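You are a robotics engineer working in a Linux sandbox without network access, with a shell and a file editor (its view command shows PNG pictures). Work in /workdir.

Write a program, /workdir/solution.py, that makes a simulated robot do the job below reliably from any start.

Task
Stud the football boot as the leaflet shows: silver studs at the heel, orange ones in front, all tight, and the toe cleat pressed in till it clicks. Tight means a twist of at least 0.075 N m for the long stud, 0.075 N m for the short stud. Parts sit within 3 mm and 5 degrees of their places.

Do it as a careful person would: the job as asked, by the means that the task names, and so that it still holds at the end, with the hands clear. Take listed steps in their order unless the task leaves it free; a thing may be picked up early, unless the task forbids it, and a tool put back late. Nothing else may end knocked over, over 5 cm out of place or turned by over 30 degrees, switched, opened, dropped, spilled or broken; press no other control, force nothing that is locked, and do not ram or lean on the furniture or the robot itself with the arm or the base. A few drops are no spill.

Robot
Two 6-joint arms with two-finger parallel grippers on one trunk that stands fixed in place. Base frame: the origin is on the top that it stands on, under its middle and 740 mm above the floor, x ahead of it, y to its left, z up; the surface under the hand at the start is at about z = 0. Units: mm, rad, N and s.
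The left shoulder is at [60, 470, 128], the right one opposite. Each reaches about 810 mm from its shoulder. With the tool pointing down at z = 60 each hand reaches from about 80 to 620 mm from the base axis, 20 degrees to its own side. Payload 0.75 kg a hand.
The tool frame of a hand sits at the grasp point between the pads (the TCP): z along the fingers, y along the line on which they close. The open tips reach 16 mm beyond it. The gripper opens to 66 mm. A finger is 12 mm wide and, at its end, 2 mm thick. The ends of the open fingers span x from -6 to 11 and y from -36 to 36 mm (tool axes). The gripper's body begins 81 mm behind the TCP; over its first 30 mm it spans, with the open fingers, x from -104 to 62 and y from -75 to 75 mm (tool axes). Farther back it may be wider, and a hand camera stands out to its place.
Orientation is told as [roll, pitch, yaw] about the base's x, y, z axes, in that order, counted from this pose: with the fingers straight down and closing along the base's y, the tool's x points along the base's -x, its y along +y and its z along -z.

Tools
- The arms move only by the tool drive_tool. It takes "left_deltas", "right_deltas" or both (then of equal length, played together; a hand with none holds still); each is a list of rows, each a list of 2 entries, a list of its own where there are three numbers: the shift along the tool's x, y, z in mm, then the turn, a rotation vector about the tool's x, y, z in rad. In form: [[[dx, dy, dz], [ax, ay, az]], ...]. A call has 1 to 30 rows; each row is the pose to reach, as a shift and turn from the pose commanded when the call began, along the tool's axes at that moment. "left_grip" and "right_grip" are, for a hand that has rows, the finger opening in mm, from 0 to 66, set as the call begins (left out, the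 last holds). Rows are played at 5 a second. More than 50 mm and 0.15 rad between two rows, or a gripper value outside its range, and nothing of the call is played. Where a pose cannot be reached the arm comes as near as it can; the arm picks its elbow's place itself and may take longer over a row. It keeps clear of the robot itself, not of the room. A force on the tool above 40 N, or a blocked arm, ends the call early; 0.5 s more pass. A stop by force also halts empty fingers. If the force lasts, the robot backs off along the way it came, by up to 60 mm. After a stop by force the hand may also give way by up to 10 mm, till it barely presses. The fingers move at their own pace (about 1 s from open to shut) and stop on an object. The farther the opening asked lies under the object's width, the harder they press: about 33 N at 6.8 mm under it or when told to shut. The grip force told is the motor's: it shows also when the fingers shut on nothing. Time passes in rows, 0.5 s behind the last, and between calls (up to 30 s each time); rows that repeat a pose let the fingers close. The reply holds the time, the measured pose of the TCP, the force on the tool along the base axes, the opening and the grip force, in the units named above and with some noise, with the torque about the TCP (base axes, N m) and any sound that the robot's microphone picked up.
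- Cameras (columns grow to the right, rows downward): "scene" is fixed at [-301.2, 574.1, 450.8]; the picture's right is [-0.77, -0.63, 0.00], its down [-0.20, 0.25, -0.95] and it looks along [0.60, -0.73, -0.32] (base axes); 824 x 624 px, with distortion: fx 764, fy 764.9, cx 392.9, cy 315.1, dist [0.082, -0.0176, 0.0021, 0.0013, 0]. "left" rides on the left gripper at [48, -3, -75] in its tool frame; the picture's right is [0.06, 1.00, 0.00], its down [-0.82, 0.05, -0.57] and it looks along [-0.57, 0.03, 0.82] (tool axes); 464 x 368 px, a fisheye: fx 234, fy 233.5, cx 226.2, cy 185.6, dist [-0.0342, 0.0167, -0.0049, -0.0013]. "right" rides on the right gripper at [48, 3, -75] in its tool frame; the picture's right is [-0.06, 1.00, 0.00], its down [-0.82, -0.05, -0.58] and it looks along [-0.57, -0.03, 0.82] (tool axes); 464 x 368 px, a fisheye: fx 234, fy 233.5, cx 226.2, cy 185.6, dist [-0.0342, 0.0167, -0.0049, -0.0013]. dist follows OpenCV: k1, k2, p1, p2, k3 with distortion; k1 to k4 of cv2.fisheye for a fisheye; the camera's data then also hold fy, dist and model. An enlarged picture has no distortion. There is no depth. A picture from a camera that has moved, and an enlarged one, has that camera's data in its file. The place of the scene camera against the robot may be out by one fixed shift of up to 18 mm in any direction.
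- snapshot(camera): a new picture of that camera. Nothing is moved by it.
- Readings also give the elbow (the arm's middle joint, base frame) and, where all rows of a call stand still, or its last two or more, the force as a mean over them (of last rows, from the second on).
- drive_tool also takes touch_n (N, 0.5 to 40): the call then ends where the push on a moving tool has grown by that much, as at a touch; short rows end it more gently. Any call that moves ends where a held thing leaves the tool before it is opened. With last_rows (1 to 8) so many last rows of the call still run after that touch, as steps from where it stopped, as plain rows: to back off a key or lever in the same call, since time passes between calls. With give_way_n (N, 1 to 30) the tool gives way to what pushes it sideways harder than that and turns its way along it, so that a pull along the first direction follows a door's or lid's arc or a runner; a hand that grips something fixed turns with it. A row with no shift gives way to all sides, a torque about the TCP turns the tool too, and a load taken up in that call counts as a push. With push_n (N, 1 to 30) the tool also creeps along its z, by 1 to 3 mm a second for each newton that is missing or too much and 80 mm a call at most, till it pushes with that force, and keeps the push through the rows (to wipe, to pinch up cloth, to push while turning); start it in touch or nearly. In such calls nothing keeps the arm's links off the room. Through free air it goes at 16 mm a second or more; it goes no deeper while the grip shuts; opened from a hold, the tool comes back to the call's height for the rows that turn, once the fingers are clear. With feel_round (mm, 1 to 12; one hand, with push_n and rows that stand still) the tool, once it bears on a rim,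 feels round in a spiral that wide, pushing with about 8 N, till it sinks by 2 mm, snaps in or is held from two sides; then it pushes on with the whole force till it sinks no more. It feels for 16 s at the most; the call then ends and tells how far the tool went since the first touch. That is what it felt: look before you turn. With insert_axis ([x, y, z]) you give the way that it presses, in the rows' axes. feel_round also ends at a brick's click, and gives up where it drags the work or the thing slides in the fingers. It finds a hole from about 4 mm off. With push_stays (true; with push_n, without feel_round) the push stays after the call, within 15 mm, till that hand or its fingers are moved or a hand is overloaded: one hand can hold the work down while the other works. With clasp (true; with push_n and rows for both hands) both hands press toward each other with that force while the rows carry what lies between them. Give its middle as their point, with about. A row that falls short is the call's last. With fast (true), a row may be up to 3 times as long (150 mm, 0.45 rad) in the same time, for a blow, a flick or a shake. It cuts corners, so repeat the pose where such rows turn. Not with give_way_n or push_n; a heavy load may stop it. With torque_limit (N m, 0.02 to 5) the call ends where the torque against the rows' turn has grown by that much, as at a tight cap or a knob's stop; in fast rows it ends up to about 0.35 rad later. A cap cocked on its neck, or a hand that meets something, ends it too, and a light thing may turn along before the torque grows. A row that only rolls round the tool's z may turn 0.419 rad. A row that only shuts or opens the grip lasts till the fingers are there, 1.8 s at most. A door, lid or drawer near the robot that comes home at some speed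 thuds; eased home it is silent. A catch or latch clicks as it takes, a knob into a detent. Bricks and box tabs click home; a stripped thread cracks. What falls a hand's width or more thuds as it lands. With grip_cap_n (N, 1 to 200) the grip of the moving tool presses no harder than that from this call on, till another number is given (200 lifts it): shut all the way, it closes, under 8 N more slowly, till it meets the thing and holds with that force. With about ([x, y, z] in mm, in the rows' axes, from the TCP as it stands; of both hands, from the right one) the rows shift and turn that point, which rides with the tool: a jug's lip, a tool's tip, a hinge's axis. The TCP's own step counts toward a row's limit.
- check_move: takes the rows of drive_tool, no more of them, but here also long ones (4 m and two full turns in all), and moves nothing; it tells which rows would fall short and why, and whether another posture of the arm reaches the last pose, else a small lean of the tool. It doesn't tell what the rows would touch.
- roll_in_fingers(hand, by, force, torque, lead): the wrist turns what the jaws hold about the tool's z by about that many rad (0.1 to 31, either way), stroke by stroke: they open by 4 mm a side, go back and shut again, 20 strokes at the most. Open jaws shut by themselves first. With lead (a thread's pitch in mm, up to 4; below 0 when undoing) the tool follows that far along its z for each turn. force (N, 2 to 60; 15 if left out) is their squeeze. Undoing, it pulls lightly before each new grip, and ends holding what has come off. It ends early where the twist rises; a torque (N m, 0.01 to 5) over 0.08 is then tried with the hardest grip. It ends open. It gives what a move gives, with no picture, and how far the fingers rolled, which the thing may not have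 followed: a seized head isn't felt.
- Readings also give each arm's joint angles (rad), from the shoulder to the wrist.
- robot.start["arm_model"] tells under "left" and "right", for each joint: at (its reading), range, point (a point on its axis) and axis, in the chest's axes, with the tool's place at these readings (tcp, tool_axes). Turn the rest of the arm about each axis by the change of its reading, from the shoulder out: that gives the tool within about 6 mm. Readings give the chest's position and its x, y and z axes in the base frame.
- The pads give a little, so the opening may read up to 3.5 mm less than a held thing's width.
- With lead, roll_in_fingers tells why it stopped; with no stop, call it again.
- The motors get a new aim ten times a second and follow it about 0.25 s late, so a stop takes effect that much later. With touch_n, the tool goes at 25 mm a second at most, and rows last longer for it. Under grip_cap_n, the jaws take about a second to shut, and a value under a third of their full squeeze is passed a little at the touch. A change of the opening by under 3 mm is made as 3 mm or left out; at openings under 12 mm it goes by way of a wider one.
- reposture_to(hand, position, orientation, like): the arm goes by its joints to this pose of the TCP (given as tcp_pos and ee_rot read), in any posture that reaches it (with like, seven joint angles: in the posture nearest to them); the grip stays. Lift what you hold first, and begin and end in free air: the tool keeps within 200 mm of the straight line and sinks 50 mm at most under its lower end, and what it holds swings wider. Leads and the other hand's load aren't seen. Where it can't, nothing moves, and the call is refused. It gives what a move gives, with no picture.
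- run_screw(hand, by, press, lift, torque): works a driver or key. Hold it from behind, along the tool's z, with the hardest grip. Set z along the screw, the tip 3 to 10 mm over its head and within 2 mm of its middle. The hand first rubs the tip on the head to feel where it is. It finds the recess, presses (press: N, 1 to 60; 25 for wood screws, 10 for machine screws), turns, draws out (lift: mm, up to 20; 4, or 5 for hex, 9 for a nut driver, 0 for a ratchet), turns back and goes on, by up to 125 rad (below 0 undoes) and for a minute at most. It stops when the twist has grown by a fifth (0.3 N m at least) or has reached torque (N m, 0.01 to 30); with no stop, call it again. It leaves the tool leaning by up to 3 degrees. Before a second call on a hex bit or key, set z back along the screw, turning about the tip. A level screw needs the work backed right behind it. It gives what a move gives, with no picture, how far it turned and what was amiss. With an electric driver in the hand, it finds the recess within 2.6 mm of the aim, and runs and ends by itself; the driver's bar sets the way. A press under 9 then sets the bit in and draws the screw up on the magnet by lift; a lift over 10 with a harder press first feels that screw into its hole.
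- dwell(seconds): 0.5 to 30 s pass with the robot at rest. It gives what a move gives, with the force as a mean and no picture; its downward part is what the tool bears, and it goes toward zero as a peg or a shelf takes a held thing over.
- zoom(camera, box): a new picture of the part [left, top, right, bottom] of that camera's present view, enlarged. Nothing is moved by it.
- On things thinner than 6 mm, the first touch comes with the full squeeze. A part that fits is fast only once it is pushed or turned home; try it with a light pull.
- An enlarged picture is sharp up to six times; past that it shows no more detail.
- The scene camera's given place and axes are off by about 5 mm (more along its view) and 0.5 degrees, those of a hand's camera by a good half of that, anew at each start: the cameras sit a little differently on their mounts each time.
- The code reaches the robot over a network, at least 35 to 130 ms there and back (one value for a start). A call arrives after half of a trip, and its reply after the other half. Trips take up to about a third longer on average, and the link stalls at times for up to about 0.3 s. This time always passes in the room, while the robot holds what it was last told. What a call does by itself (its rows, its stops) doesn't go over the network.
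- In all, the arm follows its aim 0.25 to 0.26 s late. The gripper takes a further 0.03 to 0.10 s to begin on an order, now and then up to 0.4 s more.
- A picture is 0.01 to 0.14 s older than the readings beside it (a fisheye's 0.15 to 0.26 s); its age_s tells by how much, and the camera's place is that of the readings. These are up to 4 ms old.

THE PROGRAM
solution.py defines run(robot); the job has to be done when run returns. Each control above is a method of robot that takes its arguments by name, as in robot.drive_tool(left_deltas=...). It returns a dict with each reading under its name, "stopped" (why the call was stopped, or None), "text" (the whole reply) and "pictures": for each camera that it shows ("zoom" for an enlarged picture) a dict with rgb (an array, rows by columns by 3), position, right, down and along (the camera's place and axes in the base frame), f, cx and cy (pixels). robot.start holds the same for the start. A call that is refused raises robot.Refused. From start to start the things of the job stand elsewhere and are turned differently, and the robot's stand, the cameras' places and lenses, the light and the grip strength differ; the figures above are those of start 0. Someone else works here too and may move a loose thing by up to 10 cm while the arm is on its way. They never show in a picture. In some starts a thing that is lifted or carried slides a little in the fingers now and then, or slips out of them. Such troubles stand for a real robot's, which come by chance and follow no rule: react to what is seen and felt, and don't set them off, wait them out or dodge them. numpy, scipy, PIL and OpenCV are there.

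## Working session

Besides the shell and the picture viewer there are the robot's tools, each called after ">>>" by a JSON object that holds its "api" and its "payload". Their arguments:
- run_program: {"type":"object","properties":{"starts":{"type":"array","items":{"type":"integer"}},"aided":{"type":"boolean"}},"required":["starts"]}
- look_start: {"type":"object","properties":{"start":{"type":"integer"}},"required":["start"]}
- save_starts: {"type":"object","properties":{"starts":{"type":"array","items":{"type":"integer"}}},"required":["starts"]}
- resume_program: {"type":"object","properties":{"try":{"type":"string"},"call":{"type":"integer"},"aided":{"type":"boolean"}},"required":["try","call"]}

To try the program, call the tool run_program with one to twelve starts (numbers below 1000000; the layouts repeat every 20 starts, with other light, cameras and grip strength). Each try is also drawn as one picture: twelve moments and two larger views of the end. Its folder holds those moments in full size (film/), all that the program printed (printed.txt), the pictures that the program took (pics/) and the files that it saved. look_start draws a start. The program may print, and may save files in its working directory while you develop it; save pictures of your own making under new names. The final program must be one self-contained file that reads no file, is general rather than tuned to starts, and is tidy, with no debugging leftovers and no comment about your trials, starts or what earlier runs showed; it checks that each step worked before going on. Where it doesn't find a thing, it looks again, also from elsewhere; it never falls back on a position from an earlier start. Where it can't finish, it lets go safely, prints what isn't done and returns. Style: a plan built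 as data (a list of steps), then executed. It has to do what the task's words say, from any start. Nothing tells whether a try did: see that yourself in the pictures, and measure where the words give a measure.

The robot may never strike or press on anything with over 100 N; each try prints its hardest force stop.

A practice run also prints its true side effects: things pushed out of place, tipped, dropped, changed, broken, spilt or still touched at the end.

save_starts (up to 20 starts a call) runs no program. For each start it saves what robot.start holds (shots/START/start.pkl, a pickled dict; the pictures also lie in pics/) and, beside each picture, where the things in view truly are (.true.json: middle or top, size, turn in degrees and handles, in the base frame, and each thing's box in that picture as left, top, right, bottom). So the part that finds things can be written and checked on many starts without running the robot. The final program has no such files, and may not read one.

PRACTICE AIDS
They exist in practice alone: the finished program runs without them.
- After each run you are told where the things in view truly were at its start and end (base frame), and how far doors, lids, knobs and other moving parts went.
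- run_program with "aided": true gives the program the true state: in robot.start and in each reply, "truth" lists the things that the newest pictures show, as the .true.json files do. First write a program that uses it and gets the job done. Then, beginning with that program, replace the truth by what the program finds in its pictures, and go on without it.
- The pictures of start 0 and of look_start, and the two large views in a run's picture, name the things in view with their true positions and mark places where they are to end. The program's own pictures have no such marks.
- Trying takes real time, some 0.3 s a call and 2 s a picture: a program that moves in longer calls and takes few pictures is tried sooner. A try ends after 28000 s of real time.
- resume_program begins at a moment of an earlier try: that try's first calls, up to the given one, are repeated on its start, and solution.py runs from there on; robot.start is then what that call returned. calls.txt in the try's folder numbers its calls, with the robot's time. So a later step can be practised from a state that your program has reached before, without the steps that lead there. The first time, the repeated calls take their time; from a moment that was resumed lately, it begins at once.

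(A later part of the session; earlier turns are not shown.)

```bash
cd /workdir && wc -l src/*.py && cat src/1_core.py
```

```text
  367 src/1_core.py
  197 src/2_things.py
  388 src/3_hands.py
  442 src/4_job.py
 1394 total
from contextlib import suppress
from copy import copy
from itertools import combinations, permutations
from typing import NamedTuple

import cv2
import numpy as np
from scipy.interpolate import CubicSpline
from scipy.linalg import block_diag
from scipy.spatial import ConvexHull
from scipy.spatial.transform import Rotation

# ----------------------------------------------------------------- geometry

DOWN = np.diag([-1.0, 1.0, -1.0, 1.0])


def shift(x=0.0, y=0.0, z=0.0):
    T = np.eye(4)
    T[:3, 3] = x, y, z
    return T


def turn(x=0.0, y=0.0, z=0.0):
    T = np.eye(4)
    T[:3, :3] = cv2.Rodrigues(np.array([x, y, z], float))[0]
    return T


def pose_of(step):
    return shift(*step[:3]) @ turn(*step[3:])


def step_of(T):
    return np.r_[T[:3, 3], Rotation.from_matrix(T[:3, :3]).as_rotvec()]


def inverse(T):
    return np.linalg.inv(T)


def apply(T, points):
    return np.asarray(points, float) @ T[:3, :3].T + T[:3, 3]


def frame(axes, origin):
    u, _, vt = np.linalg.svd(np.array(axes, float).T)
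    T = shift(*origin)
    T[:3, :3] = u @ vt
    return T


def unit(v):
    return v / np.linalg.norm(v, axis=-1, keepdims=True)


def wrap(angle, period=2 * np.pi):
    return (angle + period / 2) % period - period / 2


def heading(T):
    return np.arctan2(T[1, 0], T[0, 0])


def up(height, pose):
    return shift(0, 0, height) @ pose


def upright(pose):
    return shift(*pose[:3, 3]) @ turn(0, 0, heading(pose))


def circle(radius, z, count=36):
    a = np.arange(count) * 2 * np.pi / count
    return np.c_[radius * np.cos(a), radius * np.sin(a), np.full(count, z)]


def rectangle(half_x, half_y, z):
    return np.array([[half_x, half_y, z], [-half_x, half_y, z], [-half_x, -half_y, z], [half_x, -half_y, z]], float)


def loop(knots, z):
    """A smooth closed curve through level points."""
    curve = CubicSpline(range(len(knots) + 1), knots + knots[:1], bc_type="periodic")(np.arange(0, len(knots), 0.125))
    return np.c_[curve, np.full(len(curve), z)]


def spread_of(*sigmas):
    return np.diag(np.square(sigmas))


def eye_of(T):
    return inverse(T)[:3, 3]


class Solid:
    """A convex body."""

    def __init__(self, *points):
        hull = ConvexHull(np.vstack(points))
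        self.points = hull.points[hull.vertices]
        self.planes = np.unique(hull.equations.round(5), axis=0)

    def moved(self, T):
        solid = copy(self)
        solid.points, solid.planes = apply(T, self.points), self.planes @ inverse(T)
        return solid

    def heights(self, points):
        return points @ self.planes[:, :3].T + self.planes[:, 3]

    def distance(self, points):
        return self.heights(points).max(-1)

    def hides(self, points, eye, margin):
        rate = (eye - points) @ self.planes[:, :3].T + 1e-9
        crossing = (margin - self.heights(points)) / rate
        return np.where(rate < 0, crossing, 0).max(1) < np.where(rate > 0, crossing, 1).min(1)

    def outline(self, eye):
        along = unit(unit(self.points - eye).mean(0))
        right = unit(np.cross(along, [0.31, 0.93, 0.2]))
        seen = (self.points - eye) @ np.array([right, np.cross(along, right), along]).T
        return self.points[ConvexHull(seen[:, :2] / np.maximum(seen[:, 2:], 1e-3)).vertices[::-1]]


FAINT = 9


class Edges:
    """Points on a model's edges, each with its tangent and the colour change expected across it.

    Seen from the camera the inside lies to the left of the tangent. A colour of zero accepts any change.
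    Edges of one kind share a tag; those tagged FAINT don't show before every background.
    """

    def __init__(self, points=(), tangents=(), colours=(), tags=()):
        self.points, self.tangents, self.colours = (np.reshape(a, (-1, 3)) for a in (points, tangents, colours))
        self.tags = np.array(tags, int)

    @staticmethod
    def along(corners, colour=(0, 0, 0), spacing=1.0, tag=0, closed=True):
        corners = np.asarray(corners, float)
        path = np.vstack([corners, corners[:1]]) if closed else corners
        sides = np.diff(path, axis=0)
        ends = np.r_[0, np.cumsum(np.linalg.norm(sides, axis=1))]
        count = max(1, int(round(ends[-1] / spacing)))
        at = (np.arange(count) + 0.5) * ends[-1] / count
        i = np.searchsorted(ends, at) - 1
        tangents = unit(sides[i])
        return Edges(path[i] + tangents * (at - ends[i])[:, None], tangents, [colour] * count, [tag] * count)

    def __add__(self, other):
        return Edges(*(np.concatenate([getattr(self, k), getattr(other, k)])
                       for k in ("points", "tangents", "colours", "tags")))

    def __len__(self):
        return len(self.tags)

    def only(self, keep):
        return Edges(self.points[keep], self.tangents[keep], self.colours[keep], self.tags[keep])

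    def moved(self, T):
        return Edges(apply(T, self.points), self.tangents @ T[:3, :3].T, self.colours, self.tags)

    def unhidden(self, solids, eye, margin):
        keep = np.ones(len(self), bool)
        for solid in solids:
            keep &= ~solid.hides(self.points, eye, margin)
        return self.only(keep)


# ----------------------------------------------------------------- pictures

class Picture:
    def __init__(self, data):
        self.rgb = np.asarray(data["rgb"], np.float32)
        self.focal = np.array([data["f"], data.get("fy", data["f"])], float)
        self.centre = np.array([data["cx"], data["cy"]], float) - 0.5
        self.fisheye = np.array(data["dist"], float) if data.get("model") == "fisheye" else None
        self.read_pose = frame([data["right"], data["down"], data["along"]], data["position"])

    def pixels(self, points):
        xy, z = points[..., :2], points[..., 2:]
        if self.fisheye is None:
            return xy / np.maximum(z, 1e-3) * self.focal + self.centre
        r = np.linalg.norm(xy, axis=-1, keepdims=True) + 1e-9
        angle = np.minimum(np.arctan2(r, z), 1.4)
        return xy / r * angle * np.polyval([*self.fisheye[::-1], 1], angle ** 2) * self.focal + self.centre

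    def inside(self, uv, border=3):
        size = np.array(self.rgb.shape[1::-1])
        ok = ((uv >= border) & (uv <= size - 1 - border)).all(-1)
        if self.fisheye is not None:
            ok &= np.linalg.norm(uv - self.centre, axis=-1) < 0.49 * size[0] - border
        return ok

    def sample(self, uv):
        uv = uv.astype(np.float32)
        return cv2.remap(self.rgb, uv[..., 0], uv[..., 1], cv2.INTER_LINEAR)

    def top_view(self, T, centre, half, pitch):
        """The picture laid out on the level plane through centre, and the place of each of its cells."""
        steps = np.arange(-half, half + pitch / 2, pitch)
        grid = np.stack(np.broadcast_arrays(steps[None, :], steps[:, None], 0.0), -1) + centre
        uv = self.pixels(apply(T, grid))
        return self.sample(uv) * self.inside(uv)[..., None], grid

    def in_view(self, edges, T):
        return edges.only(self.inside(self.pixels(apply(T, edges.points))))

    def project(self, edges, T):
        uv = self.pixels(apply(T, edges.points))
        tangent = unit(self.pixels(apply(T, edges.points + 0.1 * edges.tangents)) - uv + 1e-12)
        return uv, tangent, np.c_[-tangent[:, 1], tangent[:, 0]]

    def search(self, edges, T, spread, stride):
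        """Try the steps that the prior allows, stride px apart, for the few that lay the edges best on the picture."""
        edges = self.in_view(edges, T)
        if len(edges) < 6:
            return [np.zeros(6)]
        edges = edges.only(slice(None, None, len(edges) // 200 + 1))
        uv, _, normals = self.project(edges, T)
        root = np.linalg.cholesky(spread + 1e-12 * np.eye(6))
        moves = np.array([self.pixels(apply(T @ pose_of(0.01 * step), edges.points)) - uv for step in root.T]) * 100
        modes, sizes, _ = np.linalg.svd(moves.reshape(6, -1) / np.sqrt(len(uv)), full_matrices=False)
        counts = np.minimum(3 * sizes[:4] / stride, (28, 28, 6, 2)).astype(int)
        cells = np.stack(np.meshgrid(*[np.arange(-n, n + 1) for n in counts]), -1).reshape(-1, 4)
        tries = (cells * stride / sizes[:4] @ modes[:, :4].T).astype(np.float32)
        cells, tries = (a[np.linalg.norm(tries, axis=1) < 3.5] for a in (cells, tries))
        sharp = cv2.GaussianBlur(self.rgb, (0, 0), 0.7 * stride) - cv2.GaussianBlur(self.rgb, (0, 0), 2 * stride)
        slopes = np.stack([np.gradient(sharp, axis=1), np.gradient(sharp, axis=0)], -1) * 3 * stride
        score = -0.004 * len(uv) * (tries ** 2).sum(1)
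        for place, normal, colour, move in zip(uv, normals, edges.colours, moves.transpose(1, 0, 2)):
            u, v = np.clip(np.rint(place + tries @ move).astype(int), 0, np.array(sharp.shape[1::-1]) - 1).T
            change = slopes[v, u] @ normal
            response = change @ colour if colour.any() else np.sqrt((change ** 2).mean(1))
            score += np.tanh(np.maximum(response, -3) / 15)
        steps = []
        while len(steps) < 3 and np.isfinite(score).any():
            steps.append(root @ tries[score.argmax()])
            score[np.linalg.norm(cells - cells[score.argmax()], axis=1) < 2.5] = -np.inf
        return steps

    def trace(self, edges, T, reach):
        """Search across each model edge for the picture's edge: its place, normal and strength."""
        uv, tangent, normal = self.project(edges, T)
        offsets = np.arange(-reach - 3, reach + 3.01, 0.5)
        line = uv[:, None] + normal[:, None] * offsets[None, :, None]
        profile = sum(self.sample(line + k * tangent[:, None]) for k in (-1, 0, 1)) / 3
        slope = 2 * np.gradient(cv2.GaussianBlur(profile, (9, 1), 1.6), axis=1)
        response = np.where(edges.colours.any(1)[:, None], np.einsum("nsc,nc->ns", slope, edges.colours),
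                            np.sqrt((slope ** 2).mean(2)))
        peak = (response >= np.roll(response, 1, 1)) & (response > np.roll(response, -1, 1)) & (response > 0)
        merit = np.where(peak & (np.abs(offsets) <= reach), response * np.exp(-(offsets / reach) ** 2), 0)
        best, rows = np.clip(merit.argmax(1), 1, len(offsets) - 2), np.arange(len(uv))
        a, b, c = (response[rows, best + k] for k in (-1, 0, 1))
        found = offsets[best] + 0.5 * np.clip(0.5 * (a - c) / np.minimum(a - 2 * b + c, -1e-6), -0.5, 0.5)
        strength = np.where((merit.max(1) > 0) & self.inside(uv), b, 0)
        return uv + normal * found[:, None], normal, strength

    def settle(self, points, found, normal, trust, T, spread, step, tolerances, tags=None, bloom=0.7):
        """The step of the pose T that brings model points onto lines of the picture, its covariance, the misses.

        Light and blur move an edge, so all lines of one tag may lie off by a common amount (about bloom px).
        """
        groups = np.zeros((len(points), 0)) if tags is None else tags[:, None] == np.unique(tags)
        prior = block_diag(np.linalg.inv(spread), np.eye(groups.shape[1]) * 10 / bloom ** 2)
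        x = np.r_[step, np.zeros(groups.shape[1])]

        def misses(s):
            return ((self.pixels(apply(T @ pose_of(s), points)) - found) * normal).sum(1) + groups @ x[6:]
        for tolerance in tolerances:
            miss = misses(x[:6])
            J = np.column_stack([(misses(x[:6] + d) - miss) / d.sum() for d in np.diag([1e-2] * 3 + [1e-4] * 3)]
                                + [groups])
            weight = trust / (1 + (miss / tolerance) ** 2) ** 2
            information = prior + J.T @ (J * weight[:, None])
            x = x - np.linalg.solve(information, prior @ x + J.T @ (weight * miss))
        return x[:6], np.linalg.inv(information)[:6, :6], misses(x[:6])

    def fit(self, model, T, spread, reaches, step=np.zeros(6), noise=1.0, bloom=0.7):
        """Fit the pose T @ pose_of(step) to the edges that model(pose) lists; spread is the step's prior."""
        result = Fit(step, spread, Edges(), np.zeros(0, bool))
        for reach in reaches:
            pose = T @ pose_of(result.step)
            edges = self.in_view(model(pose), pose)
            if len(edges) < 6:
                return Fit(step, spread, Edges(), np.zeros(0, bool))
            found, normal, strength = self.trace(edges, pose, reach)
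            trust = np.clip(strength / 4 - 0.25, 0, 1) / noise ** 2
            *solution, miss = self.settle(edges.points, found, normal, trust, T, spread, result.step,
                                          reach * np.array([1.5, 0.7, 0.4]), edges.tags, bloom)
            result = Fit(*solution, edges, (np.abs(miss) < noise) & (strength > 2))
        return result

    def match(self, model, T, spread, bloom=0.7):
        """Search widely, fit each find and keep the best."""
        stride, reaches, noise = (3.5, (7, 4, 3), 1.5) if self.fisheye is None else (1.5, (4, 2.5, 2), 0.8)
        fits = [self.fit(model, T, spread, reaches, step, noise, bloom)
                for step in self.search(model(T), T, spread, stride)]
        return max(fits, key=lambda fit: fit.share() - 0.004 * fit.step @ np.linalg.solve(spread, fit.step))


class Fit(NamedTuple):
    step: np.ndarray
    spread: np.ndarray
    edges: Edges
    met: np.ndarray

    def share(self):
        """The part of the edges in view that the picture shows where the model has them."""
        missed = np.where(self.edges.tags == FAINT, 0.5, 1)[~self.met].sum()
        return self.met.sum() / max(self.met.sum() + missed, 12)


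# ----------------------------------------------------------------- arms

JOINTS = [0, 1, 3, 4, 5, 6]


class Kinematics:
    """An arm's joints, from the shoulder out. The last one counts as the tool turns about its z."""

    def __init__(self, start, side):
        model = start["arm_model"][side]
        chest = frame(start["chest axes"], start["chest position"])
        self.home = chest @ frame(model["tool_axes"], model["tcp"])
        self.points = apply(chest, model["point"])[JOINTS]
        axes = unit(np.array(model["axis"])[JOINTS] @ chest[:3, :3].T)
        self.sense = np.r_[np.ones(5), np.sign(axes[5] @ self.home[:3, 2])]
        self.axes = axes * self.sense[:, None]
        self.zero = np.array(model["at"])[JOINTS] * self.sense
        self.limits = np.sort(np.array(model["range"])[JOINTS] * self.sense[:, None])

    def chain(self, q):
        """The tool's pose and each joint's point and axis."""
        T, points, axes = np.eye(4), [], []
        for point, axis, angle in zip(self.points, self.axes, q - self.zero):
            points.append(apply(T, point))
            axes.append(T[:3, :3] @ axis)
            link = turn(*(axis * angle))
            link[:3, 3] = point - link[:3, :3] @ point
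            T = T @ link
        return T @ self.home, np.array(points), np.array(axes)

    def forward(self, q):
        return self.chain(q)[0]

    def twists(self, q, T):
        """How the hand moves for each joint, as steps in the frame T."""
        _, points, axes = self.chain(q)
        R = T[:3, :3]
        return np.vstack([(np.cross(axes, T[:3, 3] - points) @ R).T, (axes @ R).T])

    def solve(self, goal, seed):
        """Joint angles near the seed that reach the goal, or None."""
        q = np.array(seed, float)
        for _ in range(40):
            T = self.forward(q)
            error = step_of(inverse(T) @ goal)
            if np.abs(error[:3]).max() < 1e-3 and np.abs(error[3:]).max() < 1e-5:
                return q
            dq = np.linalg.lstsq(self.twists(q, T), error, rcond=None)[0]
            q += dq * min(1.0, 0.5 / np.abs(dq).max())
            q[2] = max(q[2], 0.05)
        return None
```

```bash
cd /workdir && cat src/2_things.py
```

```text
# ----------------------------------------------------------------- things

UNKNOWN, CALIBRATED, KNOWN, LOST = "not located", "calibrated", "located", "not found"
LOOSE, STANDING, FAST, CHECKED = "not put in", "not fastened", "fastened but not checked", "done"


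class Setback(Exception):
    """A check failed; the step has to be taken up again."""


class Stopped(Setback):
    """Something kept the hand from getting to its goal."""


class Shape:
    """A stud or the cleat. Its frame lies under the middle of its head, z up; the shank reaches below."""

    def __init__(self, solids, shank, grips, turns, colour=(0, 0, 0), creases=()):
        self.solids, self.shank, self.colour, self.creases = solids, shank, colour, creases
        self.grips, self.turns = grips, turns
        self.depth = -shank.points[:, 2].min()

    def edges(self, eye, spacing=0.6, tag=0):
        edges = sum((Edges.along(solid.outline(eye), self.colour, spacing, tag) for solid in self.solids), Edges())
        edges = edges.only(np.array([~solid.hides(edges.points, 2 * edges.points - eye, -0.1)
                                     for solid in self.solids]).all(0))
        for corners in self.creases:
            edges += Edges.along(corners, spacing=spacing, tag=tag + 1, closed=len(corners) > 2)
        return edges.unhidden(self.solids, eye, -0.1)


def hexagon(z):
    return circle(9.27, z, 6)


HEX_GRIPS = {16.0: np.arange(6) * np.pi / 3}
ANY_TURN = np.arange(24) * np.pi / 12
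THREAD = Solid(circle(2.5, 0, 8), circle(2.5, -7, 8))
COLLAR = Solid(hexagon(0), hexagon(8.9))
LONG_STUD = Shape([COLLAR, Solid(circle(7.6, 8.9), circle(6.45, 15.65), [[0, 0, 17]])], THREAD, HEX_GRIPS, ANY_TURN,
                  creases=[hexagon(8.9), circle(7.6, 8.95), circle(6.45, 15.65), *np.stack([hexagon(0), hexagon(8.9)], 1)])
SHORT_STUD = Shape([COLLAR, Solid(circle(7.6, 8.9), circle(5.8, 11), circle(3.6, 12), [[0, 0, 12.6]])], THREAD, HEX_GRIPS,
                   ANY_TURN, colour=(-0.7, 1, 0), creases=[hexagon(8.9)])
CLEAT = Shape([Solid(rectangle(12.55, 5.05, 1), rectangle(12.55, 5.05, 9), rectangle(9.05, 5.05, 14.2),
                     rectangle(11.85, 5.95, 1.7), rectangle(11.85, 5.95, 8.8), rectangle(8.7, 5.95, 13.5))],
              Solid(rectangle(9, 3.5, 1), rectangle(9, 3.5, -5)),
              {11.7: (0, np.pi), 24.9: (-np.pi / 2, np.pi / 2)}, (0, np.pi), colour=(0.7, 0, -0.7),
              creases=[[[x, -5, z], [x, 5, z]] for x, z in ((-12.55, 9), (-9.05, 14.2), (9.05, 14.2), (12.55, 9))])

# Places on the boot: x toward the toe, z = 0 on top of the sockets.
SOCKETS = np.array([[-96.7, 20.9, 0], [-96.7, -21.1, 0], [21.85, 30.55, 0], [21.85, -31.45, 0],
                    [71.3, 27.4, 0], [71.3, -34.6, 0]])
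SLOT = shift(111.1, -6.6, -2.9) @ turn(0, 0, np.pi / 2)
SOLE = -8.2
THREAD_START = 5.0
BOOT_HEIGHT = 163.0


class Boot:
    CONES = [Solid(circle(9, 0) + place, circle(13.2, SOLE) + place) for place in SOCKETS]
    WELT = loop([[-138.6, -0.2], [-136.2, -15.5], [-123, -31.9], [-95.1, -39.1], [-60, -38.7], [-20, -37.8], [20.1, -48.8],
                 [67.5, -54.5], [104.6, -47.9], [128.3, -31.6], [137.3, -9], [128.3, 17], [102, 36.7], [62.4, 49], [25, 49.7],
                 [-12.5, 43.4], [-55, 39.8], [-99.9, 40.2], [-124.6, 30.6], [-136.1, 15.9]], -13.75)
    BODY = [Solid(*[half[::4] * [1, 1, 0] + [0, 0, z] for z in (SOLE, -BOOT_HEIGHT)])
            for half in (WELT[WELT[:, 0] < -5], WELT[WELT[:, 0] > -25])]
    SOLIDS = BODY + CONES + [Solid(rectangle(130, 60, 20 - BOOT_HEIGHT), rectangle(130, 60, -BOOT_HEIGHT))]
    name, bloom = "boot", 1.5

    def __init__(self):
        self.pose, self.state = shift(260, 0, BOOT_HEIGHT), UNKNOWN

    def focus(self, side):
        return self.pose[:3, 3]

    def edges(self, eye):
        welt = Edges.along(self.WELT, (-0.6, -0.6, -0.6), 3.0, tag=FAINT)
        toward = eye - welt.points
        inward = np.cross(welt.tangents, toward)[:, 2] / toward[:, 2]
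        edges = welt.only((inward > -0.05) & (inward < 0.9) & (np.linalg.norm(toward, axis=1) < 200))
        edges += Edges.along(apply(SLOT, rectangle(11.7, 5.7, 0)), (-0.6, -0.6, -0.6), 1.5, tag=2)
        edges += Edges.along(apply(SLOT, rectangle(10.65, 4.65, 0)), (0.6, 0.6, 0.6), 1.5, tag=3)
        for place, cone in zip(SOCKETS, self.CONES):
            spacing = np.linalg.norm(eye - place) / 110
            edges += Edges.along(circle(5.1, 0) + place, (0, 0, 1), spacing)
            edges += Edges.along(cone.outline(eye), (0.7, 0, -1), 1.5 * spacing, tag=1)
        return edges.unhidden(self.CONES, eye, -0.1)

    @staticmethod
    def marks(picture, T):
        """Places on the sole's level that look like an empty socket or an orange stud."""
        view, grid = picture.top_view(T, np.zeros(3), 330, 1.0)
        dy, dx = np.mgrid[-9:10, -9:10]
        radius, angle = np.hypot(dx, dy), np.arctan2(dy, dx)

        def mean(image, mask):
            return cv2.filter2D(image, -1, (mask / mask.sum()).astype(np.float32))
        blue = view[..., 2]
        core = mean(blue, radius < 3.5)
        rim = np.min([mean(blue, (radius > 5.6) & (radius < 7.8) & (np.cos(angle - a) > 0.87))
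                      for a in np.arange(8) * np.pi / 4], 0)
        score = np.maximum((rim - core) / (rim + core + 30), cv2.GaussianBlur(orange(view).astype(np.float32), (0, 0), 6))
        peaks = (score == cv2.dilate(score, np.ones((15, 15)))) & (score > 0.33)
        return grid[peaks][np.argsort(-score[peaks])[:12]]

    def guesses(self, picture, T):
        """Where the boot may be: lists of points on it and of the points on the old level that they appear at."""
        marks = self.marks(picture, T)
        seen, model = marks[:, 0] + 1j * marks[:, 1], SOCKETS[:, 0] + 1j * SOCKETS[:, 1]
        found = {}
        for s0, s1 in permutations(seen, 2):
            for m0, m1 in combinations(model, 2):
                factor = (s1 - s0) / (m1 - m0)
                apart = np.abs((factor * (model - m0) + s0)[:, None] - seen)
                near = apart.min(1) < 8
                if 0.82 < abs(factor) < 1.2 and near.sum() >= 3:
                    key = tuple(np.flatnonzero(near)), tuple(apart.argmin(1)[near])
                    found[key] = (1 - (apart.min(1)[near] / 9) ** 2).sum()
        return [(SOCKETS[list(i)], marks[list(j)]) for i, j in sorted(found, key=found.get, reverse=True)[:4]]


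BLOCK_TOP = 20.0
BLOCKS = {"left": (np.array([0.0, 215.0, 0.0]), 60.0, 25.0), "right": (np.array([-10.0, -232.5, 0.0]), 80.0, 47.5)}


class Kit:
    """The mat with its two wooden blocks."""

    SOLIDS = [Solid(rectangle(x, y, 0) + middle, rectangle(x, y, BLOCK_TOP) + middle) for middle, x, y in BLOCKS.values()]
    SOLIDS.append(Solid(rectangle(120, 300, 0), rectangle(120, 300, 6)))
    name, bloom = "kit board", 0.7

    def __init__(self):
        self.pose, self.state = shift(270, 0, 0), UNKNOWN

    def focus(self, side):
        return apply(self.pose, BLOCKS[side][0] + [0, 0, BLOCK_TOP])

    def edges(self, eye):
        middle, half_x, half_y = BLOCKS["left" if eye[1] > 0 else "right"]
        mat = Edges.along(rectangle(120, 300, 6), (1, 0, 0), 8.0, tag=1)
        turned_away = np.cross(mat.tangents, eye - mat.points)[:, 2] > 0
        return (Edges.along(rectangle(half_x, half_y, BLOCK_TOP) + middle, (-1, 0, 0), 3.0)
                + mat.only(turned_away & (np.linalg.norm(mat.points - middle, axis=1) < 200)))

    def guesses(self, picture, T):
        middle, half_x, half_y = BLOCKS["left" if eye_of(T)[1] > 0 else "right"]
        view, grid = picture.top_view(T, middle + [0, 0, BLOCK_TOP], 300, 2.0)
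        red, green = np.log(view[..., 0] + 15), np.log(view[..., 1] + 15)
        warmth = np.clip(red - green, -0.4, 0.4) + 0.3 * np.maximum(red, 4.4)
        dy, dx = np.mgrid[-52:53, -52:53] * 2.0
        best = (-np.inf,)
        for angle in np.radians(np.arange(-40, 41, 4)):
            along, across = dx * np.cos(angle) + dy * np.sin(angle), dy * np.cos(angle) - dx * np.sin(angle)
            out = np.maximum(np.abs(along) - half_x, np.abs(across) - half_y)
            wood, mat = (out < 0) & (out > -14), (out > 0) & (out < 14)
            score = cv2.filter2D(warmth, -1, (wood / wood.sum() - mat / mat.sum()).astype(np.float32))
            best = max(best, (score.max(), angle, score.argmax()))
        corners = rectangle(half_x, half_y, 0)
        return [(corners + middle + [0, 0, BLOCK_TOP],
                 apply(turn(0, 0, best[1]), corners) + grid.reshape(-1, 3)[best[2]])]


def orange(rgb):
    return rgb[..., 0] > 1.8 * rgb[..., 1] + 15


class Place:
    """A hole or spot on the boot or the kit, and how far above it a part's head comes to rest."""

    def __init__(self, thing, local, rest=0.0):
        self.thing, self.local, self.rest = thing, local, rest

    @property
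    def pose(self):
        return self.thing.pose @ self.local


class Part:
    """A loose part, the thing or hand that holds it, and the seats on the boot that it is meant for."""

    def __init__(self, name, shape, hole, seats):
        self.name, self.shape, self.hole, self.seats = name, shape, hole, seats
        self.holder, self.local = hole.thing, hole.local
        self.state, self.seat, self.stopover, self.width = LOOSE, None, None, None

    @property
    def pose(self):
        return self.holder.pose @ self.local

    def solids(self):
        return [solid.moved(self.pose) for solid in self.shape.solids]

    def lose(self, how):
        self.holder, self.local, self.state = self.hole.thing, self.hole.local, UNKNOWN
        return Setback(f"the {self.name} {how}")
```

```bash
cd /workdir && cat src/3_hands.py
```

```text
# ----------------------------------------------------------------- hands

TIP = np.array([0.0, 0.0, 16.0])
FINGERTIP = np.array([[12.2, 12.9, -9], [7.3, 1.55, 16], [7.3, -0.1, 16], [-2.7, -0.1, 16], [-11.8, 2.4, -9]])
PAD_MIDDLE = 2.3
STILL = [[0.0, 0.0, 0.0], [0.0, 0.0, 0.0]]
WRIST = np.array([0.0, 0.0, -200.0])
REACH = 597.0

FINGER = ((16, (-2.7, 7.3), (0, 1.6)), (-9, (-11.8, 12.2), (1.5, 13)), (-45, (-27, 27), (2, 22)), (-67, (-21, 21), (3, 22)))
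KNUCKLE = ((-46, (0, 28), (8, 22)), (-80, (0, 28), (2, 24)))
RAIL = Solid(rectangle(22, 60, -67), rectangle(22, 60, -80))


def finger_solids(gap):
    """What hides things from the hand's camera. A section is its z and its spans in x and, from the pad, in y."""
    return [RAIL] + [Solid([[x, side * (gap / 2 + y), z] for z, xs, ys in sections for x in xs for y in ys])
                     for side in (1, -1) for sections in (FINGER, KNUCKLE)]


def finger_edges(gap):
    """The outline of both fingertips as the hand's camera sees it."""
    edges = Edges()
    for side in (1, -1):
        corners = ((FINGERTIP + [0, gap / 2, 0]) * [1, side, 1])[::side]
        for a, b in zip(corners, corners[1:]):
            trim = 0.3 * unit(b - a)
            edges += Edges.along([a + trim, b - trim], (0.6, 0.6, 0.6), 0.4 if a[2] == b[2] else 2.0, closed=False)
    return edges


def box_points(*spans):
    axes = [np.linspace(low, high, int((high - low) / 14) + 2) for low, high in spans]
    return np.stack(np.meshgrid(*axes), -1).reshape(-1, 3)


HAND_BODY = np.vstack([box_points((-12, 12), (-30, 30), (-25, -9)), box_points((-27, 27), (-42, 42), (-67, -45)),
                       box_points((-31, 31), (-75, 75), (-111, -67)), box_points((30, 62), (-12, 12), (-111, -71)),
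                       box_points((-118, -40), (-22, 22), (-145, -95)), box_points((-40, 40), (-40, 40), (-230, -111))])


class Hand:
    def __init__(self, robot, side):
        self.robot, self.side = robot, side
        self.arm = Kinematics(robot.start, side)
        self.shoulder = self.arm.points[1]
        self.bias, self.sag, self.friction = np.zeros(12), np.zeros(6), np.ones(6)
        self.clicks = 0
        self.note(robot.start)
        self.last_seen = self.q
        self.aim, self.aim_exact = self.arm.forward(self.q), False
        self.lens = Picture(robot.start["pictures"][side])
        self.mount = inverse(self.aim) @ self.lens.read_pose
        self.name, self.state = side + " hand", UNKNOWN

    def note(self, reply):
        read = shift(*reply[self.side + "_tcp_pos"])
        read[:3, :3] = Rotation.from_euler("xyz", reply[self.side + "_ee_rot"]).as_matrix()
        joints = np.array(reply[self.side + "_joint angles"])[JOINTS] * self.arm.sense
        q = self.arm.solve(read @ DOWN, joints)
        self.q = q if q is not None and np.abs(q - joints).max() < 0.02 else joints
        self.gap = reply[self.side + "_finger_gap"]
        self.reply = reply

    @property
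    def offset(self):
        return self.bias[:6] + self.bias[6:]

    @property
    def pose(self):
        return self.arm.forward(self.q + self.offset)

    def joints_for(self, pose, seed):
        q = self.arm.solve(pose, seed + self.offset)
        return None if q is None else q - self.offset

    def stretch(self, pose):
        return np.linalg.norm(apply(pose, WRIST) - self.shoulder)

    def posture(self, pose, margin=0.12):
        """Joint readings for a pose in the arm's usual posture, or None where it is out of range."""
        if self.stretch(pose) > REACH + 4:
            return None
        toward, home = apply(pose, WRIST) - self.shoulder, self.arm.home[:3, 3] - self.shoulder
        seed = self.arm.zero.copy()
        seed[0] += wrap(np.arctan2(toward[1], toward[0]) - np.arctan2(home[1], home[0])) * self.arm.axes[0, 2]
        seed[1:5] = 0.2, 1.3, 0.0, 1.6
        T, _, axes = self.arm.chain(seed)
        seed[5] += Rotation.from_matrix(pose[:3, :3] @ T[:3, :3].T).as_rotvec() @ axes[5]
        q = self.joints_for(pose, seed)
        if q is None:
            return None
        q[5] = wrap(q[5])
        within = (q > self.arm.limits[:, 0] + margin) & (q < self.arm.limits[:, 1] - margin)
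        return q if within.all() and q[4] > 0.35 and 0.35 < q[2] < 2.6 else None

    def drawn_in(self, pose):
        """The pose, shifted level toward the shoulder as far as the arm's length demands."""
        arm = apply(pose, WRIST) - self.shoulder
        over = np.linalg.norm(arm[:2]) - np.sqrt(max(REACH ** 2 - arm[2] ** 2, 0))
        return shift(*-unit(arm[:2]) * max(over, 0)) @ pose

    def send(self, rows, grip=None, **options):
        """One call of the drive. The rows count from the commanded pose, which is kept track of."""
        options[self.side + "_deltas"] = rows
        if grip is not None:
            options[self.side + "_grip"] = float(grip)
        self.note(self.robot.drive_tool(**options))
        self.clicks += any(sound in str(self.reply.get("heard")) for sound in ("snap", "click"))
        self.aim = self.aim @ pose_of(np.ravel(rows[-1]))
        if self.reply["stopped"] or "push_n" in options or "out of reach" in self.reply["text"]:
            self.aim, self.aim_exact = self.arm.forward(self.q), False
        return self.reply["stopped"]

    def renew_aim(self):
        """In free air, command the present pose outright, so that later rows count from a pose known exactly."""
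        if self.aim_exact:
            return
        aim = self.arm.forward(self.q)
        angles = Rotation.from_matrix((aim @ DOWN)[:3, :3]).as_euler("xyz")
        with suppress(self.robot.Refused):
            self.note(self.robot.reposture_to(hand=self.side, position=aim[:3, 3].tolist(), orientation=angles.tolist(),
                                              like=self.reply[self.side + "_joint angles"]))
            self.aim, self.aim_exact = aim, True

    def grip(self, opening, rows=2):
        self.send([STILL] * rows, opening)

    def drive(self, aims, **options):
        """Play joint aims as rows, in as many calls as they need."""
        poses = [self.aim]
        for q in aims:
            start = poses[-1]
            step = step_of(inverse(start) @ self.arm.forward(q))
            parts = int(max(np.linalg.norm(step[:3]) / 48, np.linalg.norm(step[3:]) / 0.145)) + 1
            poses += [start @ pose_of(step * (k + 1) / parts) for k in range(parts)]
        for first in range(1, len(poses), 30):
            steps = [step_of(inverse(self.aim) @ pose) for pose in poses[first:first + 30]]
            stopped = self.send([step.reshape(2, 3).tolist() for step in steps], **options)
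            if stopped:
                raise Stopped(stopped)

    def play(self, q):
        """How far each joint stays behind its aim; the shoulder's friction grows with the load."""
        arm = apply(self.arm.forward(q), WRIST) - self.shoulder
        return self.friction * [2.0, max(0.045 * np.linalg.norm(arm[:2]), 13), 8.0, 3.0, 4.5, 2.5] * 1e-3

    def follow(self, path, free=True, **options):
        """Go along joint readings. The aims allow for each joint's sag and play, which free moves teach."""
        aims, start, last, sense = [], self.q, self.q, np.zeros(6)
        for q in path:
            moving = np.abs(q - last) > 6e-4
            sense, last = np.where(moving, np.sign(q - last), sense), np.where(moving, q, last)
            aims.append(q - self.sag + sense * self.play(q))
        self.drive(aims + [aims[-1]] * (1 + (len(path) > 1)) + [path[-1] - self.sag] * 3, **options)
        if not (free and self.aim_exact):
            return
        miss = self.q - path[-1]
        if np.abs(self.q - start).max() > 0.4:
            self.sag += 0.8 * miss
        else:
            self.sag += 0.35 * miss
            self.friction = np.clip(self.friction * (1 - 0.15 * sense * miss / self.play(self.q)), 0.5, 1.5)

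    def line(self, goal, stride=25.0, seed=None):
        path = [self.q if seed is None else seed]
        start = self.arm.forward(path[0] + self.offset)
        step = step_of(inverse(start) @ goal)
        count = int(max(np.linalg.norm(step[:3]) / stride, np.linalg.norm(step[3:]) / 0.1)) + 1
        for k in range(1, count + 1):
            path.append(self.joints_for(start @ pose_of(step * k / count), path[-1]))
            if path[-1] is None or (path[-1] < self.arm.limits[:, 0]).any() or (path[-1] > self.arm.limits[:, 1]).any():
                raise Setback("a pose is out of reach")
        return path[1:]

    def move(self, goal, stride=25.0, **options):
        self.follow(self.line(goal, stride), **options)

    def miss(self, goal):
        return apply(self.pose, TIP) - apply(goal, TIP)

    def trim(self, goal, **options):
        """Make up a small miss of the fingertips with the joints that have little play."""
        tip, joints = self.pose @ shift(*TIP), [0, 2, 4, 5]
        error = step_of(inverse(tip) @ goal @ shift(*TIP))
        change = np.zeros(6)
        change[joints] = np.linalg.solve(self.arm.twists(self.q + self.offset, tip)[np.ix_([0, 1, 2, 5], joints)],
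                                         error[[0, 1, 2, 5]])
        rows = int(np.linalg.norm(error[:3]) / 2.5) + 1
        self.follow([self.q + change * (k + 1) / rows for k in range(rows)], **options)

    def settle(self, goal, within):
        """Move to just above the goal, and correct by the readings till the fingertips are that near."""
        for _ in range(6):
            miss = np.linalg.norm(self.miss(goal) * [1, 1, 0.7])
            error = step_of(inverse(self.pose) @ goal)
            if miss > 6 or np.linalg.norm(error[3:5]) > 0.04:
                self.move(up(2.5, goal), 12.0)
            elif miss > within or abs(error[5]) > 0.04:
                self.trim(goal)
            else:
                break
        if np.linalg.norm(self.miss(goal)) > 4.5:
            raise Stopped(f"the {self.name} does not get to its place")

    def bear_down(self, share, **options):
        """Let the shoulder's aim sink by a share of its play: the hand then follows what draws it down."""
        aim = self.q - self.sag
        aim[1] += share * self.play(self.q)[1]
        self.drive([aim, aim], **options)

    def roll(self, to, rate=0.41, wait=2, sink=0.0, **options):
        """Turn only the wrist's last joint, after some rows of waiting for the fingers."""
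        angle = to - self.q[5] - step_of(inverse(self.arm.forward(self.q)) @ self.aim)[5]
        count = min(int(abs(angle) / rate) + 1, 29 - wait)
        rows = [[[0.0, 0.0, sink * k / count], [0.0, 0.0, angle * k / count]] for k in range(1, count + 1)]
        return self.send([STILL] * wait + rows + rows[-1:], **options)

    def picture(self, around=None, size=45):
        """A picture of the hand's camera, enlarged around a point of the tool frame if one is given."""
        if around is None:
            return Picture(self.robot.snapshot(camera=self.side)["pictures"][self.side])
        centre = self.lens.pixels(apply(inverse(self.mount), around))
        u, v = np.clip(centre, size, np.array(self.lens.rgb.shape[1::-1]) - size).astype(int).tolist()
        box = [u - size, v - size, u + size, v + size]
        return Picture(self.robot.zoom(camera=self.side, box=box)["pictures"]["zoom"])

    def calibrate(self):
        """Find where the camera sits on the hand, from the outline of the open fingertips."""
        edges = finger_edges(self.gap).moved(shift(*-TIP))
        T = inverse(self.mount) @ shift(*TIP)
        spread = spread_of(3, 3, 3, 0.005, 0.005, 0.005)
        fit = self.picture().match(lambda pose: edges, T, spread, 0.5)
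        shares = [fit.share()]
        for side in (1, -1):
            T = T @ pose_of(fit.step)
            picture = self.picture(apply(self.mount @ T, [2, side * self.gap / 2, -8]))
            fit = picture.fit(lambda pose: edges, T, fit.spread + spread * 0.05 * (side > 0), (9, 5, 3), noise=1.5)
            shares.append(fit.share())
        if min(shares) < 0.7:
            return False
        self.mount = shift(*TIP) @ inverse(T @ pose_of(fit.step))
        return True


# ----------------------------------------------------------------- what is where

class World:
    """The parts, and a Kalman filter over each arm's joint offsets (lasting and passing) and the boot's and kit's pose."""

    PASSING = np.array([0.004, 0.008, 0.008, 0.008, 0.008, 0.008])

    def __init__(self, robot):
        self.left, self.right = self.hands = Hand(robot, "left"), Hand(robot, "right")
        self.boot, self.kit = self.things = Boot(), Kit()
        self.states = {self.left: slice(0, 12), self.right: slice(12, 24), self.boot: slice(24, 30), self.kit: slice(30, 36)}
        arm = [0.015, 0.025, 0.025, 0.04, 0.04, 0.04, *self.PASSING]
        self.spread = spread_of(*arm, *arm, 0, 0, 1.5, 0.02, 0.02, 0, 0, 0, 0.3, 0.002, 0.002, 0)
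        self.sockets = [Place(self.boot, shift(*socket), THREAD_START) for socket in SOCKETS]
        self.parts = [Part(name, shape, Place(self.kit, shift(*hole, BLOCK_TOP)), seats) for name, shape, holes, seats in (
            ("silver stud", LONG_STUD, [(-30, 215), (30, 215)], self.sockets[:2]),
            ("orange stud", SHORT_STUD, [(-10, -260), (45, -260), (-10, -205), (45, -205)], self.sockets[2:]),
            ("toe cleat", CLEAT, [(-65, -232.5)], [Place(self.boot, SLOT, 1.0)])) for hole in holes]

    def held(self, hand):
        return next((part for part in self.parts if part.holder is hand), None)

    def loosen(self, thing, shift_mm, turn_rad, tilt=0.1):
        state = self.states[thing]
        tilt *= thing is self.boot
        self.spread[state, state] += spread_of(shift_mm, shift_mm, tilt * min(shift_mm, 10), tilt * min(turn_rad, 0.1),
                                               tilt * min(turn_rad, 0.1), turn_rad)

    def age(self, hand):
        travel = np.abs(hand.q - hand.last_seen) @ [1, 1, 1, 0.5, 0.5, 0.15]
        keep = np.exp(-travel / 0.8 - 0.01)
        passing = slice(self.states[hand].start + 6, self.states[hand].stop)
        hand.bias[6:] *= keep
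        self.spread[passing] *= keep
        self.spread[:, passing] *= keep
        self.spread[passing, passing] += spread_of(*self.PASSING) * (1 - keep ** 2)
        hand.last_seen = hand.q

    def predict(self, hand, thing):
        """The thing's pose before the hand's camera, its covariance, and how it depends on the filter's state."""
        H = np.zeros((6, 36))
        H[:, self.states[thing]] = np.eye(6)
        H[:, self.states[hand]] = np.tile(-hand.arm.twists(hand.q + hand.offset, thing.pose), 2)
        return inverse(hand.pose @ hand.mount) @ thing.pose, H @ self.spread @ H.T, H

    def absorb(self, hand, thing, fit):
        T, S, H = self.predict(hand, thing)
        seen = T @ pose_of(fit.step)
        gain = self.spread @ H.T @ np.linalg.inv(S)
        self.spread = self.spread - gain @ (S - fit.spread) @ gain.T
        for _ in range(3):
            change = gain @ step_of(inverse(self.predict(hand, thing)[0]) @ seen)
            for each in self.hands:
                each.bias += change[self.states[each]]
            for each in self.things:
                each.pose = each.pose @ pose_of(change[self.states[each]])

    def visible(self, hand, thing):
        """The model of a thing's edges, less those that the fingers or other things hide."""
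        to_camera = inverse(hand.pose @ hand.mount)
        near = [solid.moved(inverse(hand.mount)) for solid in finger_solids(hand.gap)]
        near += [solid.moved(to_camera) for part in self.parts if part.holder is hand for solid in part.solids()]
        if thing is self.kit and self.boot.state == KNOWN:
            near += [solid.moved(to_camera @ self.boot.pose) for solid in Boot.BODY]
        own = {part: [solid.moved(part.local) for solid in part.shape.solids + [part.shape.shank]]
               for part in self.parts if part.holder is thing and part.state not in (UNKNOWN, LOST)}

        def model(pose):
            eye = eye_of(pose)
            edges = thing.edges(eye).unhidden(sum(own.values(), []), eye, 1.5)
            for part in own:
                distance = np.linalg.norm(eye - part.local[:3, 3])
                if any(part.shape.colour) and part.state != STANDING and distance < 330:
                    outline = part.shape.edges(apply(inverse(part.local), eye), distance / 90, tag=4).moved(part.local)
                    edges += outline.unhidden([own[other][0] for other in own if other is not part], eye, 1.5)
            return edges.moved(pose).unhidden(near, np.zeros(3), 0.8).moved(inverse(pose))
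        return model

    def track(self, hand, thing, picture, least=0.6):
        """Correct the thing's place and the arm's offsets by a picture; False if it is not where it was."""
        self.age(hand)
        T, S, _ = self.predict(hand, thing)
        fit = picture.match(self.visible(hand, thing), T, S, thing.bloom)
        if fit.share() < least or fit.met.sum() < 15:
            return False
        self.absorb(hand, thing, fit)
        return True

    def find(self, hand, thing, picture):
        """Look for the thing anywhere in a picture."""
        self.age(hand)
        old_pose, old_spread = thing.pose, self.spread.copy()
        old_view = self.predict(hand, thing)[0]
        self.loosen(thing, 40, 0.3)
        best = (35, None)
        for points, seen in thing.guesses(picture, old_view):
            a, b = (p[:, 0] + 1j * p[:, 1] for p in (points, seen))
            angle = np.angle(np.vdot(a - a.mean(), b - b.mean()))
            thing.pose = old_pose @ shift(*seen.mean(0)) @ turn(0, 0, angle) @ shift(*-points.mean(0))
            T, S, _ = self.predict(hand, thing)
            step, rough, _ = picture.settle(np.repeat(points, 2, 0), np.repeat(picture.pixels(apply(old_view, seen)), 2, 0),
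                                            np.tile(np.eye(2), (len(points), 1)), 0.05, T, S, np.zeros(6), (50, 20, 10))
            model = self.visible(hand, thing)
            start = T @ pose_of(step)
            step = step_of(pose_of(step) @ pose_of(picture.search(model(start), start, rough, 1.5)[0]))
            fit = picture.fit(model, T, S, (4, 3, 2.5, 2), step, 0.8, thing.bloom)
            merit = fit.met.sum() - (~fit.met).sum()
            if fit.share() > 0.7 and merit > best[0]:
                best = merit, thing.pose, fit
        if best[1] is None:
            thing.pose, self.spread = old_pose, old_spread
            return False
        thing.pose = best[1]
        self.absorb(hand, thing, best[2])
        thing.state = KNOWN
        return True

    def measure(self, hand, part, picture, spread):
        """Fit a part to an enlarged picture. Gives its pose in its holder's frame, and the share of edges met."""
        fingers = [solid.moved(inverse(hand.mount)) for solid in finger_solids(hand.gap)]

        def model(pose):
            return part.shape.edges(eye_of(pose)).moved(pose).unhidden(fingers, np.zeros(3), 0.4).moved(inverse(pose))
        T = inverse(hand.pose @ hand.mount) @ part.pose
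        fit = picture.match(model, T, spread, 2.5)
        if not len(fit.edges):
            return part.local, 0.0
        body = picture.sample(picture.pixels(apply(T @ pose_of(fit.step), 0.8 * fit.edges.points + [0, 0, 1.5]))[None])[0]
        coloured = body @ part.shape.colour <= -0.05 * body.sum(1) * any(part.shape.colour)
        return part.local @ pose_of(fit.step), fit.share() * (coloured.mean() > 0.25)

    def clearance(self, pose, but=None):
        """How far the hand's body stays from everything else."""
        points = apply(pose, HAND_BODY)
        gaps = [points[:, 2].min() - 6]
        for thing in self.things:
            local = apply(inverse(thing.pose), points)
            gaps += [solid.distance(local).min() for solid in thing.SOLIDS]
        gaps += [solid.distance(points).min() for part in self.parts
                 if part is not but and part.holder not in self.hands for solid in part.solids()]
        return min(gaps)
```

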